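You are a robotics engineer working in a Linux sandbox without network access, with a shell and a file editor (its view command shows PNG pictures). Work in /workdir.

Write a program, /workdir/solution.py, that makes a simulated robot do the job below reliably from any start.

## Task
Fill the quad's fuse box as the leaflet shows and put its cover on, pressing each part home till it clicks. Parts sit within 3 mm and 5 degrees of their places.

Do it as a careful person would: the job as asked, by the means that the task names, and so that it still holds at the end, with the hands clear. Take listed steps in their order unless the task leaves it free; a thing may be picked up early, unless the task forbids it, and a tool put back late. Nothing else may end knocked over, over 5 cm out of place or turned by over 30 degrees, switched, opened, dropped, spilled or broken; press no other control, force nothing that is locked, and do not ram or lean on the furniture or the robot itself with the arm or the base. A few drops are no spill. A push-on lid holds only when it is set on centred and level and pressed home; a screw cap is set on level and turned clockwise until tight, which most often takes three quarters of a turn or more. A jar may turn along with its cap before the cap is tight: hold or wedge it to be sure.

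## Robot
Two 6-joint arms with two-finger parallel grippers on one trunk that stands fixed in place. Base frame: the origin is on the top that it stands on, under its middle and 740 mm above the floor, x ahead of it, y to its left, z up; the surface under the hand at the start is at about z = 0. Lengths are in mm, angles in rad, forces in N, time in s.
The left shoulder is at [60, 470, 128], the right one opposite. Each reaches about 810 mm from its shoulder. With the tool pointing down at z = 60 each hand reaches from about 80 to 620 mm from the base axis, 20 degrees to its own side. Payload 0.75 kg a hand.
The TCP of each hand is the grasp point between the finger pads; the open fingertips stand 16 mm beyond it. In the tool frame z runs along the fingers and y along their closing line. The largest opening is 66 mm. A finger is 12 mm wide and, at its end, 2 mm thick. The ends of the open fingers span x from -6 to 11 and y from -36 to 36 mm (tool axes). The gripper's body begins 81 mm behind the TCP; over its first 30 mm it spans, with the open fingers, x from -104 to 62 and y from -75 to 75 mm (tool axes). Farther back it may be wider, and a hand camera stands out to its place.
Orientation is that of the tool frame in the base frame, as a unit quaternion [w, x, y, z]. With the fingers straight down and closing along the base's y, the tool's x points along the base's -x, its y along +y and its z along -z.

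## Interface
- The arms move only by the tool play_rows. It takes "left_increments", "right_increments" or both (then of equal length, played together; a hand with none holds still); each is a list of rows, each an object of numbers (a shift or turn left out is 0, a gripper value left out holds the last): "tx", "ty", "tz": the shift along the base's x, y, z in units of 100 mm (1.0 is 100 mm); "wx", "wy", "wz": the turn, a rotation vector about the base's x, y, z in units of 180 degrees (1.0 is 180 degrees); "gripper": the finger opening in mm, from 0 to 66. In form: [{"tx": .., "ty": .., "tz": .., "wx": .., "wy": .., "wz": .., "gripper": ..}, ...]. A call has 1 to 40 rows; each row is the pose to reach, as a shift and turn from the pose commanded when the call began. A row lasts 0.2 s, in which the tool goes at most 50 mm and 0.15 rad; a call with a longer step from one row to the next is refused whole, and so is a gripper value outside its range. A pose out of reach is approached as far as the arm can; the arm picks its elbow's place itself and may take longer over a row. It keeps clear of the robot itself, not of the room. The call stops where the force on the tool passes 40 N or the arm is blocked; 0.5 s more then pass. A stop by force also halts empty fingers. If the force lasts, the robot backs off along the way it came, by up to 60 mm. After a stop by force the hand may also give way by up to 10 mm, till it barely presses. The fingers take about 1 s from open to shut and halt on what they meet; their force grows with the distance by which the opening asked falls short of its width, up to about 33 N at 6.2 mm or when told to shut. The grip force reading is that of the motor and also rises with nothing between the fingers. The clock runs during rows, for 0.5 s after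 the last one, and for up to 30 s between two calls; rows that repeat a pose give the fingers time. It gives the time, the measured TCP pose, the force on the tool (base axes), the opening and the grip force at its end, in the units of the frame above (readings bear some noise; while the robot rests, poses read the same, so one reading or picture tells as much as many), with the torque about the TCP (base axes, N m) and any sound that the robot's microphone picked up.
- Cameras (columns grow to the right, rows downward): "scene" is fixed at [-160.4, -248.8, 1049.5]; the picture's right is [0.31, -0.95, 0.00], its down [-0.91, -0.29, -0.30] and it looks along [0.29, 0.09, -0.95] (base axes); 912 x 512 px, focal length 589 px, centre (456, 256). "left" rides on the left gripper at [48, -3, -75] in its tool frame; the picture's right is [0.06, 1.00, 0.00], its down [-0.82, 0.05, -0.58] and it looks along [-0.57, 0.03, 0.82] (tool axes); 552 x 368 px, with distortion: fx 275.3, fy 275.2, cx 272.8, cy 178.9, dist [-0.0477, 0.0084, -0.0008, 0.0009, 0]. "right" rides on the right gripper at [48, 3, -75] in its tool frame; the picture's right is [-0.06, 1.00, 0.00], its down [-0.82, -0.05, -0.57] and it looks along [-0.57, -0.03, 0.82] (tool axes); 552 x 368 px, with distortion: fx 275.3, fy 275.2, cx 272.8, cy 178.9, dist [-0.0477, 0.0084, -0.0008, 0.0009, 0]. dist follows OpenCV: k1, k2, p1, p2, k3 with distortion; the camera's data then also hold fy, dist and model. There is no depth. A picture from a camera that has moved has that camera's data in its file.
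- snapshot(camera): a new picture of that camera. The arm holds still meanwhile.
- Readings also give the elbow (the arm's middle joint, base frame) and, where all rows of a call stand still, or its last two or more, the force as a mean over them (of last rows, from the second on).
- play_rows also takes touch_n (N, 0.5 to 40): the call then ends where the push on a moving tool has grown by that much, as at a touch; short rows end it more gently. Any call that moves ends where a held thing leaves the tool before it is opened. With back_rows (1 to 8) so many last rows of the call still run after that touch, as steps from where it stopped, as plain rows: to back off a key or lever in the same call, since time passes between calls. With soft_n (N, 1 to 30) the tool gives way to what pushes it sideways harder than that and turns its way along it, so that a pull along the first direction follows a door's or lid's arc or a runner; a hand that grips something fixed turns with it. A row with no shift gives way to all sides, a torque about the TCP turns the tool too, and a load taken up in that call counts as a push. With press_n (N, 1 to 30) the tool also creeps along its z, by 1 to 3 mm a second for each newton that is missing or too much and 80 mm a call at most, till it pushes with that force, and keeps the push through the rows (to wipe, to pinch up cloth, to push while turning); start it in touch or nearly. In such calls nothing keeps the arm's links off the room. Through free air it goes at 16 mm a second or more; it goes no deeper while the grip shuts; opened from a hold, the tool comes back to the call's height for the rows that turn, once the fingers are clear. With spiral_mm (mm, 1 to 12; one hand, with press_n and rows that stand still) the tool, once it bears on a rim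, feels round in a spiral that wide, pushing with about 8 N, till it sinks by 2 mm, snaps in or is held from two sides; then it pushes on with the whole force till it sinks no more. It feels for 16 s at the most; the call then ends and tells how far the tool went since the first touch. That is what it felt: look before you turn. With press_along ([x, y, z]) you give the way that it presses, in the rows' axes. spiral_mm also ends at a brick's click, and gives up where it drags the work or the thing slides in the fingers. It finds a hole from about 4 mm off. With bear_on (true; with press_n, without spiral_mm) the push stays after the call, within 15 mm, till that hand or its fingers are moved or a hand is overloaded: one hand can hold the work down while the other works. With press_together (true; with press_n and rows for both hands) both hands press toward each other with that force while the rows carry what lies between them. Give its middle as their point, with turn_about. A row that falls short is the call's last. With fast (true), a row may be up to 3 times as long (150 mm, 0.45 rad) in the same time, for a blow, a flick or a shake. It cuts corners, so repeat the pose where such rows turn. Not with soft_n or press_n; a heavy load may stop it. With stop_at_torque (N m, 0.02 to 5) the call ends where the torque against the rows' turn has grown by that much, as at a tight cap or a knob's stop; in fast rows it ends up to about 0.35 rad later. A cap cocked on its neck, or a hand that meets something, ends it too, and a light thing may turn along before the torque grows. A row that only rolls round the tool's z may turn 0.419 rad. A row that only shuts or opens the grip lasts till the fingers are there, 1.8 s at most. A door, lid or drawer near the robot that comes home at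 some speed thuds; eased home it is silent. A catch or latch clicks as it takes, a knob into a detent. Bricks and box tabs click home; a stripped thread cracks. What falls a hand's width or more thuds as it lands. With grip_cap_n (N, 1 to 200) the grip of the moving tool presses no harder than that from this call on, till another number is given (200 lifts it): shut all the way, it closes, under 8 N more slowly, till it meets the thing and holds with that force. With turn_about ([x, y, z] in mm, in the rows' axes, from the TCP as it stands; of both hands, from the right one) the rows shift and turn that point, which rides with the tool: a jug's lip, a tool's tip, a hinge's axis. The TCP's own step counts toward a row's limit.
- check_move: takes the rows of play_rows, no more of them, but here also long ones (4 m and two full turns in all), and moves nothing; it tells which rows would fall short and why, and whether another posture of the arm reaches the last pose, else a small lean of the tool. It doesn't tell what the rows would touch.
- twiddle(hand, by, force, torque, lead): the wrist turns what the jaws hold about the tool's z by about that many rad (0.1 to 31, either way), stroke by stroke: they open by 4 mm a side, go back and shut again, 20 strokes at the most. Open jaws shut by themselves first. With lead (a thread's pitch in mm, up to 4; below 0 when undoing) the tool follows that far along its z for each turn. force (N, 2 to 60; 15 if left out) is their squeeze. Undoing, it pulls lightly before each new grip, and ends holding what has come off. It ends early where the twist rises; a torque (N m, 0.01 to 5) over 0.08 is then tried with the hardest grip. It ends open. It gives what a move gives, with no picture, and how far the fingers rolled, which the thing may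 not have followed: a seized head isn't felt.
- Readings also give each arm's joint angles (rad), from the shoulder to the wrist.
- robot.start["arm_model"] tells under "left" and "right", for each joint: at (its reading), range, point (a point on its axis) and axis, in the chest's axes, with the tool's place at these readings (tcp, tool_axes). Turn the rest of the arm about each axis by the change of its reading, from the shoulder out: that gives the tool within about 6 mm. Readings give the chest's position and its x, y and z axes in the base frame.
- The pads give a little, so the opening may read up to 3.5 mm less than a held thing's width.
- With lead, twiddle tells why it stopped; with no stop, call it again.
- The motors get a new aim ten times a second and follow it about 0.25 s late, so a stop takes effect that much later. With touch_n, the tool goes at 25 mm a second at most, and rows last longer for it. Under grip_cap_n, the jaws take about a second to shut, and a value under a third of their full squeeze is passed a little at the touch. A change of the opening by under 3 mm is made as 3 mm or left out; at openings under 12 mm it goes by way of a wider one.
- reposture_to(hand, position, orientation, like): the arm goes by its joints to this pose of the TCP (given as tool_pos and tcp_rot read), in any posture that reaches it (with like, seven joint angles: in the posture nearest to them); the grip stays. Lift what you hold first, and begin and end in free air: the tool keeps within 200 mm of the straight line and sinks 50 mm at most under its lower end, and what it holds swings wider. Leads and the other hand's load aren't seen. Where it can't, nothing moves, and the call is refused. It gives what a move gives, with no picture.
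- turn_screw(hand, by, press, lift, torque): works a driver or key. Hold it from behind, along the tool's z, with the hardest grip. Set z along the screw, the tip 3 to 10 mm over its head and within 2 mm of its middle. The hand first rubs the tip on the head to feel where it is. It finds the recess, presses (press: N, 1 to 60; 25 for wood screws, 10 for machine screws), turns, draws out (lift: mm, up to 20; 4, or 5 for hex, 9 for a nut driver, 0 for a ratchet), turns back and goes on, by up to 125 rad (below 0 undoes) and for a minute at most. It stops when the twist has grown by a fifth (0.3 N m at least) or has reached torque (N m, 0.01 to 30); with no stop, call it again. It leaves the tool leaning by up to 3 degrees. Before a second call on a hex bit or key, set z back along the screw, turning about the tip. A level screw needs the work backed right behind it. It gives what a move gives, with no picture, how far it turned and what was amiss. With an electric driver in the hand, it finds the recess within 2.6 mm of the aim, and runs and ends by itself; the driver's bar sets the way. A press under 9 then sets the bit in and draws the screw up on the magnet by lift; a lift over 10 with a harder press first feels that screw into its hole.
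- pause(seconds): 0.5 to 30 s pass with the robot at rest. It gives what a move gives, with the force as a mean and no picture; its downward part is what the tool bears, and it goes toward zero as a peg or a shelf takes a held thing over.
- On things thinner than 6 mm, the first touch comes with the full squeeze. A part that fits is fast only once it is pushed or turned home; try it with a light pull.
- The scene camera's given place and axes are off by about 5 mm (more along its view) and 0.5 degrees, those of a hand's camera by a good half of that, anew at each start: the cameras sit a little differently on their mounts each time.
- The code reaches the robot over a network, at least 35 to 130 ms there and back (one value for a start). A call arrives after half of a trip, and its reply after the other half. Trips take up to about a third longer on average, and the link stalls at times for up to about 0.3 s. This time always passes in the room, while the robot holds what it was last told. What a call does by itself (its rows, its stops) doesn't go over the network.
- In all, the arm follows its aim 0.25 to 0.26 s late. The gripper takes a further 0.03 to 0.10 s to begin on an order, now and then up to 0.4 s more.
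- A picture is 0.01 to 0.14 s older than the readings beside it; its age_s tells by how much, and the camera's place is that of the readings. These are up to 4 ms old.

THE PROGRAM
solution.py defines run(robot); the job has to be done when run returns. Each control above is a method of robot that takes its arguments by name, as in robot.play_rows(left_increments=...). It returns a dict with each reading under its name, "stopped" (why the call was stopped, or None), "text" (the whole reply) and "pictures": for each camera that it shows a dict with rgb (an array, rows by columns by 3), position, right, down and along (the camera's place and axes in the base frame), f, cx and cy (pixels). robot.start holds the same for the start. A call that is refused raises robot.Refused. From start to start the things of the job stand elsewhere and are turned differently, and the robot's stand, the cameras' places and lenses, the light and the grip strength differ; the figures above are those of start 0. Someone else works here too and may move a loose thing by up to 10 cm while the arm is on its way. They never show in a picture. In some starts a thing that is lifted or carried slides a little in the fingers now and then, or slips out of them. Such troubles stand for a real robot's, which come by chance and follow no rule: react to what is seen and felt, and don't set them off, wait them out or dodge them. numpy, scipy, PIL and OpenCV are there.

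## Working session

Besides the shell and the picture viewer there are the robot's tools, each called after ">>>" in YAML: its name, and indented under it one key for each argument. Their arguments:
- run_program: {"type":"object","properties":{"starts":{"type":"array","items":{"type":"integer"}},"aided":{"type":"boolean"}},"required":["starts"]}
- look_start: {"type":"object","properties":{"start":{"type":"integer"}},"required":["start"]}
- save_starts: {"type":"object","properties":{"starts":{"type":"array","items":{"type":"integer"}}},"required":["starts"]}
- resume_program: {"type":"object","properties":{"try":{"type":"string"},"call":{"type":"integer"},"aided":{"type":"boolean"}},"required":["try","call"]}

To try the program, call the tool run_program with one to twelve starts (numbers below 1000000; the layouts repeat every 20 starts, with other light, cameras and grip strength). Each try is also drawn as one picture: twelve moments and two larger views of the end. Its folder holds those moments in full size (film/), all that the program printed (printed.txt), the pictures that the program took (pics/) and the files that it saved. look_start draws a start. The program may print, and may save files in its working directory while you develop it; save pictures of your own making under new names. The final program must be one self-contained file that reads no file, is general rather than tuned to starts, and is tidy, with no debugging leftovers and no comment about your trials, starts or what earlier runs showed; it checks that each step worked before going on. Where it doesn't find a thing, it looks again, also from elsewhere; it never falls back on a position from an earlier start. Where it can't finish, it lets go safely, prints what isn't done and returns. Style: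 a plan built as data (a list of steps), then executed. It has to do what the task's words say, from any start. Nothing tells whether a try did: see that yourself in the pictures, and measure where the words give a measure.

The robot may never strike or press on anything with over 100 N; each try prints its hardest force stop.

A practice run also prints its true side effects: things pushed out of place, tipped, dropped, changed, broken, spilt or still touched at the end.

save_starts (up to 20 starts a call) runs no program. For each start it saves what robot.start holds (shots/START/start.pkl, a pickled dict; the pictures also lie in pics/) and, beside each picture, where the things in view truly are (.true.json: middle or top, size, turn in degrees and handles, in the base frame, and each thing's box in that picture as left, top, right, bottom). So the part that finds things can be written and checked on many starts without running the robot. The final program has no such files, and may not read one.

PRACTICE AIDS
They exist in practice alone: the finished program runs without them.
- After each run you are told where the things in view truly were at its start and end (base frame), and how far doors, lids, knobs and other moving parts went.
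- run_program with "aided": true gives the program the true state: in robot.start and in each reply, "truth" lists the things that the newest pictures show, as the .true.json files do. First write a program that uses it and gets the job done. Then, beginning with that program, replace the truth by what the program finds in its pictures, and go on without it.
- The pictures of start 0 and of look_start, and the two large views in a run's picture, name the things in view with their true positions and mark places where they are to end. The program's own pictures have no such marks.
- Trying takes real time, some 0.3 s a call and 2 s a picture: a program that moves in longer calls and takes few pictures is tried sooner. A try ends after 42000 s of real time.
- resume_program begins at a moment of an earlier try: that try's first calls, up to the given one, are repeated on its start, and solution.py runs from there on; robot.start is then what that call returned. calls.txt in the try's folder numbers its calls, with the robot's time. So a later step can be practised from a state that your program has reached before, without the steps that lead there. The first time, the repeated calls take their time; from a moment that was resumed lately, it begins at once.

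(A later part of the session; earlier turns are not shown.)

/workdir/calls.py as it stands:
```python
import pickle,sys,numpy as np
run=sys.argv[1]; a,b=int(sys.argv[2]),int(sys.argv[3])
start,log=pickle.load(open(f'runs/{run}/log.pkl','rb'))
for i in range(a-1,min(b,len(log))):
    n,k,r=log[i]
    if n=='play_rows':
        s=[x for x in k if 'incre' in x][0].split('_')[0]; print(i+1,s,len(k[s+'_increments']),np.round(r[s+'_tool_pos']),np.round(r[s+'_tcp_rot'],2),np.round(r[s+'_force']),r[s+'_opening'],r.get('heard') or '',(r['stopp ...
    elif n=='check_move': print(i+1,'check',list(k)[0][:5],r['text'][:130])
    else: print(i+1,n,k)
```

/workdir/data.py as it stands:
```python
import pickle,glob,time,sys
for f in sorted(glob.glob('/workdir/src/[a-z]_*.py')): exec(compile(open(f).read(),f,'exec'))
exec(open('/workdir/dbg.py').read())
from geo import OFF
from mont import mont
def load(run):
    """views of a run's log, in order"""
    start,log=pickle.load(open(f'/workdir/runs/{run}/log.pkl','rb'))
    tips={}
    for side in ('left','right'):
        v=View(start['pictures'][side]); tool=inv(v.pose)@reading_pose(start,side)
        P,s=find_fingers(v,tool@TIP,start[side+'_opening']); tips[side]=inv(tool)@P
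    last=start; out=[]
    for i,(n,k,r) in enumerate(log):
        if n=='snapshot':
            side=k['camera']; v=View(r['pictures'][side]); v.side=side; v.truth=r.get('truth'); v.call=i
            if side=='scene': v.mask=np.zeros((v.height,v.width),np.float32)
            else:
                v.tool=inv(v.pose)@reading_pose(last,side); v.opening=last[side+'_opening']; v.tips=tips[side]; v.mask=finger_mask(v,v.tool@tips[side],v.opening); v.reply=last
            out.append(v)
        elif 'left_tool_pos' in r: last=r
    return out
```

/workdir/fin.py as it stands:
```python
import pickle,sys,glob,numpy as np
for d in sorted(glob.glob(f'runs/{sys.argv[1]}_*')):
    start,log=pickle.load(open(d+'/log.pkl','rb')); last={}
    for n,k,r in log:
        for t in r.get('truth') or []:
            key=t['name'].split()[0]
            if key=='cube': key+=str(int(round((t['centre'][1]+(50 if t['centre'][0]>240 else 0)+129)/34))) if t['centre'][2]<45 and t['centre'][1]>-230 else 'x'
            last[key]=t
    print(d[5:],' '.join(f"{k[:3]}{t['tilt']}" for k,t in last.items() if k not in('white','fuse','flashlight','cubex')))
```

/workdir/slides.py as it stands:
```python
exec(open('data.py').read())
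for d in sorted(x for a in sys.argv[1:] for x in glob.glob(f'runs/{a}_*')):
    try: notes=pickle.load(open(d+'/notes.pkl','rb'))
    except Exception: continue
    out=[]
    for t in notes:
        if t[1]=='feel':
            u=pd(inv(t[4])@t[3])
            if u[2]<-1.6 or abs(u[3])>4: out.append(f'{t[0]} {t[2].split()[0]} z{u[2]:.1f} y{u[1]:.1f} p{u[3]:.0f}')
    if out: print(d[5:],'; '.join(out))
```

```bash
cd /workdir; tail -22 runs/022_start27/notes.txt; python calls.py 022_start27 462 493; echo; grep -A8 "^430" runs/022_start34/notes.txt; python calls.py 022_start34 426 436
```

```text
439 sink [0. 0.] [0.2 0.6] h 8.4 [0.2 0. 0. ] [2. 7. 3.] ([128.0, -129.0, 49.0], 0, -90.0)
440 sink [0. 0.] [0.1 0.6] h 8.2 [ 0.2 0. -0.1] [4. 6. 4.] ([128.0, -129.0, 49.0], 0, -90.0)
441 sink [0. 0.] [0.5 0.8] h 7.4 [ 0.3 -0.1 -0.1] [4. 7. 6.] ([128.0, -129.0, 48.0], 0, -90.0)
442 sink [0. 0.] [0.5 0.2] h 6.9 [0.1 0. 0.3] [5. 9. 6.] ([128.0, -130.0, 48.0], 1, -90.0)
443 feel winch relay s 0.66 S [-0.1 1.8 -0.4 4.8 -0.2 -0.5] 26.8
444 sink [0.4 0.3] [ 0.3 -0.5] h 6.4 [-0.4 0.1 -0.3] [3. 5. 3.] ([128.0, -130.0, 47.0], 2, -90.0)
445 sink [0.3 0.1] [ 0.6 -0.2] h 4.8 [-0.1 -0.2 -0.1] [4. 5. 9.] ([128.0, -130.0, 46.0], 2, -90.0)
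446 sink [0.4 0.1] [ 0.6 -0.1] h 4.6 [ 0. -0. 0.2] [ 3. 5. 10.] ([128.0, -130.0, 46.0], 2, -90.0)
447 sink [0.4 0.1] [ 0.6 -0.1] h 4.0 [ 0.1 -0.1 -0.3] [ 5. 4. 14.] ([128.0, -130.0, 45.0], 2, -90.0)
448 sink [0.4 0.1] [0.5 0.1] h 3.9 [0.2 0.3 0.4] [ 3. -2. 12.] ([128.0, -130.0, 45.0], 2, -90.0)
449 sink [0.4 0.2] [ 0.6 -0.1] h 3.7 [ 0. -0.2 -0.1] [ 4. -1. 14.] ([128.0, -130.0, 45.0], 2, -90.0)
450 sink [0.4 0.1] [ 0.7 -0.1] h 3.4 [ 0. -0.2 -0.1] [ 3. -3. 17.] ([128.0, -130.0, 44.0], 2, -90.0)
451 sink [0.4 0.1] [ 0.7 -0.1] h 3.2 [ 0. -0.2 -0.1] [ 3. -3. 19.] ([128.0, -130.0, 44.0], 2, -90.0)
452 sink [0.5 0.1] [0.9 0.1] h -0.2 [-0.3 0.5 -0.2] [ 4. -2. 17.] snap ([128.0, -130.0, 41.0], 2, -90.0)
453 relaxed [0.9 0.1] h -0.1 [-0.3 0.5 -0.2] [ 1. 9. -13.] ([128.0, -130.0, 41.0], 2, -90.0)
476 see fuse box m 2.52 w 4 sl 4/4 [-2.4 -0.9 0.7 0.2 -0. 0.5]
479 see relay rack m 1.56 w 4 sl 0/0 [-0.8 -0.1 1.2 0.7 -0.4 0.8]
482 see relay rack m 1.55 w 4 sl 0/0 [ 1.3 -0.4 0.1 -0.1 -0.1 -0.3]
484 see relay rack m 1.52 w 4 sl 0/0 [ 2.1 -0.3 0.2 -0.1 -0.2 -0.4]
490 feel lamps relay s 0.81 [ 0. -0.9 -1.2 -0.5 -0.1 0. ] 26.8
490 lifted [ -9.4 -176.6] h 42.9 [ 0.5 -0.8 -0.3] [ 0. 0. -4.] ([106.0, -340.0, 87.0], 0, -91.0)
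491 fault it slipped out of the fingers
462 check right right hand would fall short: row 3 (row 3: the arm would meet the robot's body; short by 22.0 mm and 0.0 rad; another posture of t
463 check right right hand would fall short: row 1, 2, 3, 4 (row 1: the arm would meet the robot's body; short by 40.0 mm and 0.052 rad; another p
464 check right right hand would fall short: row 1, 2, 3, 4 (row 1: the arm would meet the robot's body; short by 55.0 mm and 0.087 rad; another p
465 check right right hand would fall short: row 3 (row 3: the arm would meet the robot's body; short by 41.0 mm and 0.0 rad; another posture of t
466 check right right hand would fall short: row 3 (row 3: the arm would meet the robot's body; short by 26.0 mm and 0.0 rad; another posture of t
467 check right right hand would fall short: row 1, 3, 4 (row 1: the arm would meet the robot's body; short by 15.0 mm and 0.017 rad; another post
468 check right right hand would fall short: row 3 (row 3: the arm would meet the robot's body; short by 14.0 mm and 0.0 rad; another posture of t
469 check right right hand would fall short: row 1, 2, 3, 4 (row 1: the arm would meet the robot's body; short by 21.0 mm and 0.017 rad; another p
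470 check right right hand would fall short: row 3 (row 3: the arm would meet the robot's body; short by 4.0 mm and 0.0 rad; another posture of th
471 check right right hand would fall short: row 1, 2, 3, 4 (row 1: the arm would meet the robot's body; short by 28.0 mm and 0.035 rad; another p
472 check right right hand would fall short: row 1, 2, 3, 4 (row 1: the arm would meet the robot's body; short by 43.0 mm and 0.07 rad; another po
473 check right every row is in reach
474 right 4 [ 128. -176.  154.] [-0.02 -0.67  0.74  0.02] [-0. -0. -2.] 65.8  
475 right 2 [ 129. -178.  138.] [-0.02 -0.67  0.74  0.02] [0. 0. 2.] 65.8  
476 snapshot {'camera': 'right'}
477 right 9 [  98. -350.  122.] [-0.02 -0.67  0.74  0.03] [0. 4. 1.] 41.9  
478 right 2 [  98. -352.  103.] [-0.02 -0.67  0.74  0.02] [ 0. -1.  2.] 41.9  
479 snapshot {'camera': 'right'}
480 right 2 [  98. -351.  103.] [-0.02 -0.68  0.74  0.02] [ 0.  0. -2.] 41.9  
481 right 4 [  98. -344.   81.] [-0.01 -0.68  0.74  0.03] [-1. -1.  2.] 41.9  
482 snapshot {'camera': 'right'}
483 right 4 [  97. -341.   57.] [-0.01 -0.67  0.74  0.03] [ 1. -1.  2.] 41.9  
484 snapshot {'camera': 'right'}
485 right 3 [  98. -338.   47.] [-0.01 -0.67  0.74  0.02] [-0.  0.  2.] 41.9  
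486 right 1 [  98. -338.   46.] [-0.01 -0.67  0.74  0.02] [-0.  3. 11.] 26.8  
487 right 2 [  98. -339.   52.] [-0.01 -0.67  0.74  0.02] [ 0.  2. -5.] 26.8  
488 right 3 [  99. -340.   64.] [-0.02 -0.67  0.74  0.02] [ 0.  0. -4.] 26.8  
489 right 6 [ 100. -340.  107.] [-0.01 -0.67  0.74  0.02] [ 0.  0. -4.] 26.8  
490 snapshot {'camera': 'right'}
491 right 9 [ 118. -224.  129.] [-0.02 -0.67  0.74  0.02] [-1. -1.  0.] 0.0  stopped in row 6 (right hand): the held thing left the tool; the commanded pose is now the measured one
492 right 4 [ 117. -225.  138.] [-0.02 -0.67  0.74  0.02] [-0. -0. -2.] 0.0  
493 right 6 [ 118. -223.  183.] [-0.02 -0.67  0.74  0.02] [-1. -0. -2.] 0.0  

430 feel winch relay s 0.66 [ -1.3 -0.3 -13.6 -6.6 0.5 -0.3] 26.9
430 clicked [-0.7 -0.1] h 0.9 [1.8 0.2 0.1] [1. 1. 0.] ([278.0, -179.0, 41.0], 2, -90.0)
430 fault it sits crooked
432 fault it slipped out of the fingers
438 see fuse box m 2.18 w 4 sl 4/8 [ 1.5 -5.1 1.1 -0.5 -0.3 -0.6]
441 see relay rack m 1.66 w 4 sl 0/0 [-5. -3. -2.5 0.9 0.8 -0.4]
444 see relay rack m 1.66 w 4 sl 0/0 [ 0. 1.9 0.2 -0. -0.2 0.3]
446 see relay rack m 1.69 w 4 sl 0/0 [ 0.7 1.1 0.5 0. -0.1 0.2]
454 feel winch relay s 0.83 [ 0. 2.4 1. -0.5 0. 0. ] 26.9
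454 lifted [ -35.1 -203.3] h 37.1 [1.3 0.8 0.8] [ 0. -0. -4.] ([253.0, -386.0, 88.0], 1, -90.0)
458 feel winch relay s 0.81 S [ 0.1 2.4 1.1 -0.5 -0. 0. ] 26.9
426 right 3 [ 280. -186.   72.] [-0.13  0.71 -0.68 -0.13] [-0. -1. 21.] 26.9  
427 right 3 [ 279. -186.   71.] [-0.13  0.71 -0.68 -0.13] [ 1. -2. 18.] 26.9  
428 right 3 [ 279. -186.   69.] [-0.13  0.71 -0.68 -0.12] [ 1. -2. 19.] 26.9 snap 
429 right 2 [ 278. -185.   69.] [-0.13  0.71 -0.68 -0.13] [1. 1. 0.] 26.9  
430 snapshot {'camera': 'right'}
431 right 4 [ 277. -188.   71.] [-0.12  0.72 -0.68 -0.12] [  2.   6. -20.] 26.9  
432 right 6 [ 278. -186.  103.] [-0.13  0.71 -0.68 -0.13] [ 1.  1. -3.] 0.0  stopped in row 4 (right hand): the held thing left the tool; the commanded pose is now the measured one
433 right 4 [ 278. -186.  112.] [-0.12  0.71 -0.68 -0.13] [-0.  0. -3.] 0.0  
434 right 6 [ 278. -186.  156.] [-0.12  0.71 -0.68 -0.13] [ 0.  0. -3.] 0.0  
435 check right every row is in reach
436 right 3 [ 280. -210.  142.] [-0.08  0.72 -0.69 -0.07] [0. 0. 0.] 66.1  
```

View /workdir/runs/022_start27/film.png

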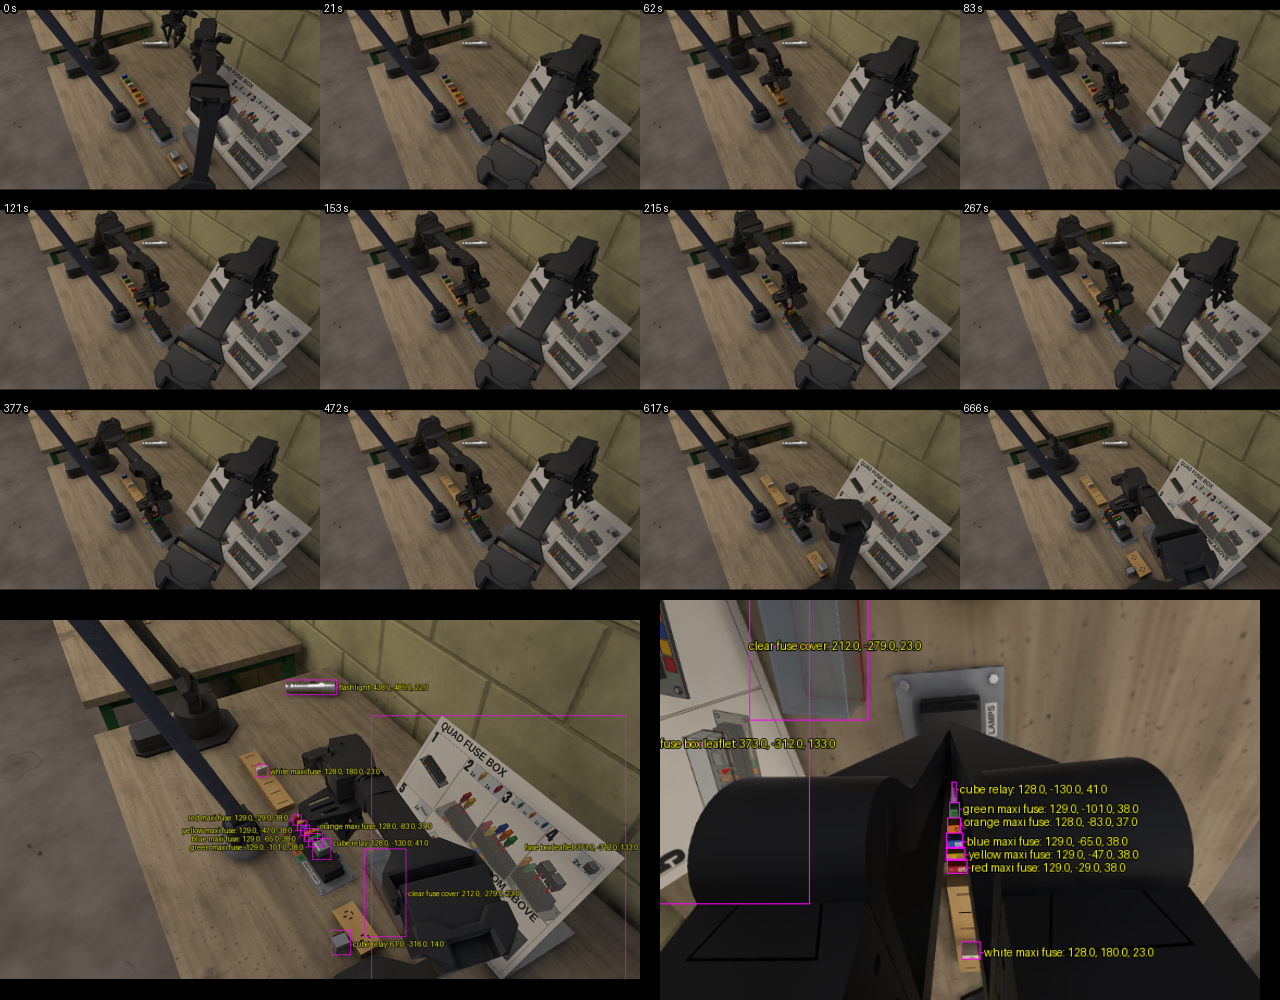

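```bash
cd /workdir && python slides.py 016 017 018 019 021 022; grep -n "feel winch\|lifted" runs/022_start34/notes.txt | tail -22; python fin.py 022
```

```text
016_start20 354 lamps z-7.8 y0.9 p-6; 358 lamps z-1.6 y-0.5 p4
016_start24 84 red z-1.9 y-0.3 p-0; 345 lamps z-7.2 y-3.2 p-5; 349 lamps z-5.9 y2.8 p-3; 415 cover z-1.8 y-0.9 p0
016_start25 336 lamps z-3.4 y0.0 p-0
016_start31 164 green z0.3 y-0.0 p-5
016_start36 35 yellow z-2.9 y-2.2 p0
017_start22 78 red z-2.1 y-0.7 p-0; 232 blue z-2.4 y-0.4 p0; 346 lamps z-1.6 y2.3 p-1; 409 cover z-7.1 y0.2 p1
017_start31 144 green z3.1 y-3.9 p-26; 157 green z5.6 y-2.2 p-14
017_start32 63 yellow z1.2 y0.8 p-5; 176 green z-5.0 y0.5 p18; 203 green z6.4 y-0.2 p-4; 205 green z-0.6 y-1.0 p4; 207 green z-0.6 y-0.9 p5; 211 green z1.0 y2.0 p-9; 257 orange z-1.7 y-0.6 p-0; 318 blue z-1.8 y0.3 p1
017_start34 143 green z-3.8 y-0.4 p-1; 191 orange z-3.2 y0.4 p0; 296 winch z-1.7 y0.1 p1
017_start36 154 green z0.8 y1.2 p8; 168 green z-0.1 y0.3 p-5; 298 winch z-3.3 y0.7 p-1
018_start23 241 blue z-1.7 y-1.0 p0
018_start28 26 yellow z-1.9 y0.6 p-0; 178 orange z-1.6 y1.0 p1
018_start31 35 yellow z-4.0 y-0.3 p-1; 142 green z-3.5 y-0.3 p-1; 189 green z9.1 y0.4 p6; 241 green z-2.2 y1.1 p18
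018_start32 204 orange z-1.9 y0.4 p-0; 429 lamps z1.3 y-2.0 p-6; 472 lamps z1.3 y-2.3 p-8
019_start32 49 yellow z-1.8 y0.7 p1; 221 orange z-1.9 y-0.0 p-1
019_start45 368 lamps z-3.3 y-0.6 p-2
019_start56 227 orange z-2.1 y1.6 p0
021_start29 469 lamps z-2.1 y2.3 p4; 521 cover z-3.5 y0.2 p0
021_start31 395 winch z-2.4 y-0.2 p-1
022_start27 68 yellow z-2.2 y-0.4 p-1; 425 winch z-0.5 y1.3 p4
022_start29 389 winch z0.4 y-1.0 p-4; 458 lamps z-3.2 y-0.5 p-0
022_start34 391 winch z-6.7 y0.7 p-3; 395 winch z-6.0 y-2.3 p-2; 397 winch z-3.7 y2.0 p-2; 525 winch z-3.4 y-0.3 p-1
277:391 feel winch relay s 0.84 [-1.3 0.7 -6.7 -2.7 0.1 -0.1] 28.0
278:391 lifted [ -34.6 -147.5] h 37.9 [-2.3 0.3 0.4] [-0. -0. -3.] ([250.0, -327.0, 86.0], 1, -90.0)
279:395 feel winch relay s 0.68 [ -0.4 -1.9 -12.6 -4.4 -0.9 -0.5] 26.9
282:397 feel winch relay s 0.79 [ -1.2 -0.2 -16.5 -6.4 -0. -0.1] 26.9
285:401 feel winch relay s 0.72 S [ -1.2 -0.3 -16.2 -6.2 0.1 -0.3] 26.9
288:405 feel winch relay s 0.72 S [ -1.2 -0.3 -16.3 -6.5 0.1 -0.1] 26.9
301:416 feel winch relay s 0.67 [ -1.3 -1.1 -16.4 -8.4 0.2 -0.1] 26.9
315:430 feel winch relay s 0.66 [ -1.3 -0.3 -13.6 -6.6 0.5 -0.3] 26.9
323:454 feel winch relay s 0.83 [ 0. 2.4 1. -0.5 0. 0. ] 26.9
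324:454 lifted [ -35.1 -203.3] h 37.1 [1.3 0.8 0.8] [ 0. -0. -4.] ([253.0, -386.0, 88.0], 1, -90.0)
325:458 feel winch relay s 0.81 S [ 0.1 2.4 1.1 -0.5 -0. 0. ] 26.9
358:515 feel winch relay s 0.81 [ 0.1 1.6 0.3 -0.5 -0.7 -0.1] 26.9
359:515 lifted [ -33.5 -205.1] h 41.5 [0.8 1. 0.4] [-0. -0. -4.] ([254.0, -387.0, 88.0], 1, -90.0)
360:519 feel winch relay s 0.81 S [ 0.3 1.7 0.3 -0.4 -1. -0.3] 26.9
364:525 feel winch relay s 0.80 [ 0.3 1.3 -3.1 -2. -0.7 -0.3] 26.9
368:527 feel winch relay s 0.77 S [ 0.2 1.3 -3.2 -2. -0.5 -0.4] 26.9
372:536 feel winch relay s 0.80 [ 0.2 -0.1 0. -5.8 -0.6 -0.3] 26.9
398:589 feel winch relay s 0.79 [ 0.1 0.5 -0.4 -0.5 -1. 0.1] 26.9
399:589 lifted [ -33.9 -203.2] h 38.4 [1.2 1.8 0.8] [ 1. 0. -4.] ([256.0, -386.0, 89.0], 1, -90.0)
400:593 feel winch relay s 0.77 S [ 0.4 0.3 -0.1 -0.3 -1.7 -0.1] 26.9
403:595 feel winch relay s 0.80 S [ 0.4 0.4 -0.2 -0.4 -1.7 -0.1] 26.9
407:604 feel winch relay s 0.83 [ 0.1 -0.7 5.8 -1.2 -1.1 -0.5] 26.9
022_start27 yel0 gre0 ora0 red0 blu1 cle0 cub2
022_start29 yel0 gre0 ora0 red0 blu0 cle0 cub1 cub1
022_start34 yel0 gre0 ora1 red0 blu1 cle0 cub1
```

```bash
cd /workdir && python - <<'E'
import pickle
start,log=pickle.load(open('/workdir/runs/022_start27/log.pkl','rb'))
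print(log[490][2]['text'][:1500])
for i in (489,490,491,492):
    print([ (t['name'],t['centre'],t.get('tilt'),t.get('yaw')) for t in log[i][2].get('truth',[]) if 'relay' in t['name']], log[i][2]['t'], log[i][2].get('heard'))
print(log[490][1])
E
```

```text
t: 663.1
left_tool_pos: [253.6, 398.2, 343.2]
left_tcp_rot: [0.006, 0.708, 0.706, -0.012]
left_force: [0.5, 0.0, 0.0]
left_torque: [-0.01, -0.02, -0.03]
left_opening: 43.9
left_grasp_force: 0.2
left_joint angles: [0.328, -0.428, 0.0, 1.597, 0.03, 1.97, -1.234]
left_elbow: [-6.0, 492.8, 425.8]
right_tool_pos: [118.0, -223.7, 128.8]
right_tcp_rot: [-0.019, -0.672, 0.74, 0.022]
right_force: [-0.8, -0.8, 0.3]
right_torque: [0.01, -0.05, -0.04]
right_opening: 0.0
right_grasp_force: 23.3
right_joint angles: [1.295, -0.283, 0.0, 2.21, 0.059, 1.223, -0.201]
right_elbow: [53.1, -494.9, 433.1]
right joints allow a turn about the tool's z of: [3.142, -2.793]
chest position: [-0.1, -0.1, 127.9]
chest axes: [[1.0, 0.0, 0.0], [0.0, 1.0, 0.0], [0.0, 0.0, 1.0]]
stopped in row 6 (right hand): the held thing left the tool; the commanded pose is now the measured oneTraceback (most recent call last):
  File "<stdin>", line 5, in <module>
KeyError: 't'
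```

```bash
cd /workdir && cat > t_grip.py <<'E'
import pickle,sys,numpy as np
def show(run,a,b):
    start,log=pickle.load(open(f'runs/{run}/log.pkl','rb'))
    print(run)
    for i in range(a-1,b):
        n,k,r=log[i]
        t=r['text'].split('\n')[0]
        s='right'
        print(' ',i+1,n[:4],t,np.round(r.get(s+'_tool_pos',[])),r.get(s+'_opening'),r.get(s+'_grasp_force'),[(t['centre'],t.get('tilt')) for t in r.get('truth',[]) if 'relay' in t['name']][:2],r.get('heard') or '')
show('022_start34',386,398)
show('022_start27',486,493)
E
python t_grip.py
```

```text
022_start34
  386 play t: 516.6 [ 250. -334.   41.] 42.0 0.2 [([253.0, -331.0, 26.0], 0), ([253.0, -389.0, 26.0], 0)] 
  387 play t: 517.7 [ 251. -334.   43.] 26.9 26.9 [([252.0, -331.0, 27.0], 3), ([253.0, -389.0, 26.0], 0)] 
  388 play t: 518.7 [ 251. -334.   50.] 26.9 27.0 [([251.0, -331.0, 34.0], 2), ([253.0, -389.0, 26.0], 0)] 
  389 play t: 519.9 [ 249. -334.   59.] 26.9 26.9 [([249.0, -331.0, 44.0], 2), ([253.0, -389.0, 26.0], 0)] 
  390 play t: 521.6 [ 250. -331.  105.] 28.0 0.1 [([250.0, -327.0, 86.0], 1), ([253.0, -389.0, 26.0], 0)] 
  391 snap taken [] None None [([250.0, -328.0, 73.0], 6), ([253.0, -389.0, 26.0], 0)] 
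  392 play t: 524.3 [ 281. -196.  138.] 26.9 26.9 [([279.0, -193.0, 106.0], 4), ([253.0, -389.0, 26.0], 0)] 
  393 play t: 525.2 [ 279. -194.  126.] 26.9 27.2 [([277.0, -191.0, 95.0], 4), ([253.0, -389.0, 26.0], 0)] 
  394 play t: 526.2 [ 280. -196.  124.] 26.9 27.0 [([278.0, -192.0, 92.0], 4), ([253.0, -389.0, 26.0], 0)] 
  395 snap taken [] None None [([278.0, -192.0, 92.0], 4), ([253.0, -389.0, 26.0], 0)] 
  396 play t: 531.0 [ 280. -190.  113.] 26.9 26.8 [([278.0, -186.0, 81.0], 3), ([253.0, -389.0, 26.0], 0)] 
  397 snap taken [] None None [([278.0, -186.0, 81.0], 3), ([253.0, -389.0, 26.0], 0)] 
  398 play t: 535.6 [ 280. -188.   98.] 26.9 26.9 [([279.0, -183.0, 67.0], 1), ([253.0, -389.0, 26.0], 0)] 
022_start27
  486 play t: 656.8 [  98. -338.   46.] 26.8 32.9 [([128.0, -130.0, 41.0], 2), ([102.0, -339.0, 26.0], 0)] 
  487 play t: 657.8 [  98. -339.   52.] 26.8 33.3 [([128.0, -130.0, 41.0], 2), ([102.0, -340.0, 33.0], 0)] 
  488 play t: 659.0 [  99. -340.   64.] 26.8 32.9 [([128.0, -130.0, 41.0], 2), ([104.0, -341.0, 45.0], 0)] 
  489 play t: 660.7 [ 100. -340.  107.] 26.8 33.3 [([128.0, -130.0, 41.0], 2), ([106.0, -340.0, 87.0], 0)] 
  490 snap taken [] None None [([128.0, -130.0, 41.0], 2), ([106.0, -340.0, 87.0], 0)] 
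  491 play t: 663.1 [ 118. -224.  129.] 0.0 23.3 [([128.0, -130.0, 41.0], 2), ([61.0, -316.0, 14.0], 90)] 
  492 play t: 664.4 [ 117. -225.  138.] 0.0 23.6 [([128.0, -130.0, 41.0], 2), ([61.0, -316.0, 14.0], 90)] 
  493 play t: 666.2 [ 118. -223.  183.] 0.0 23.0 [([128.0, -130.0, 41.0], 2), ([61.0, -316.0, 14.0], 90)] 
```

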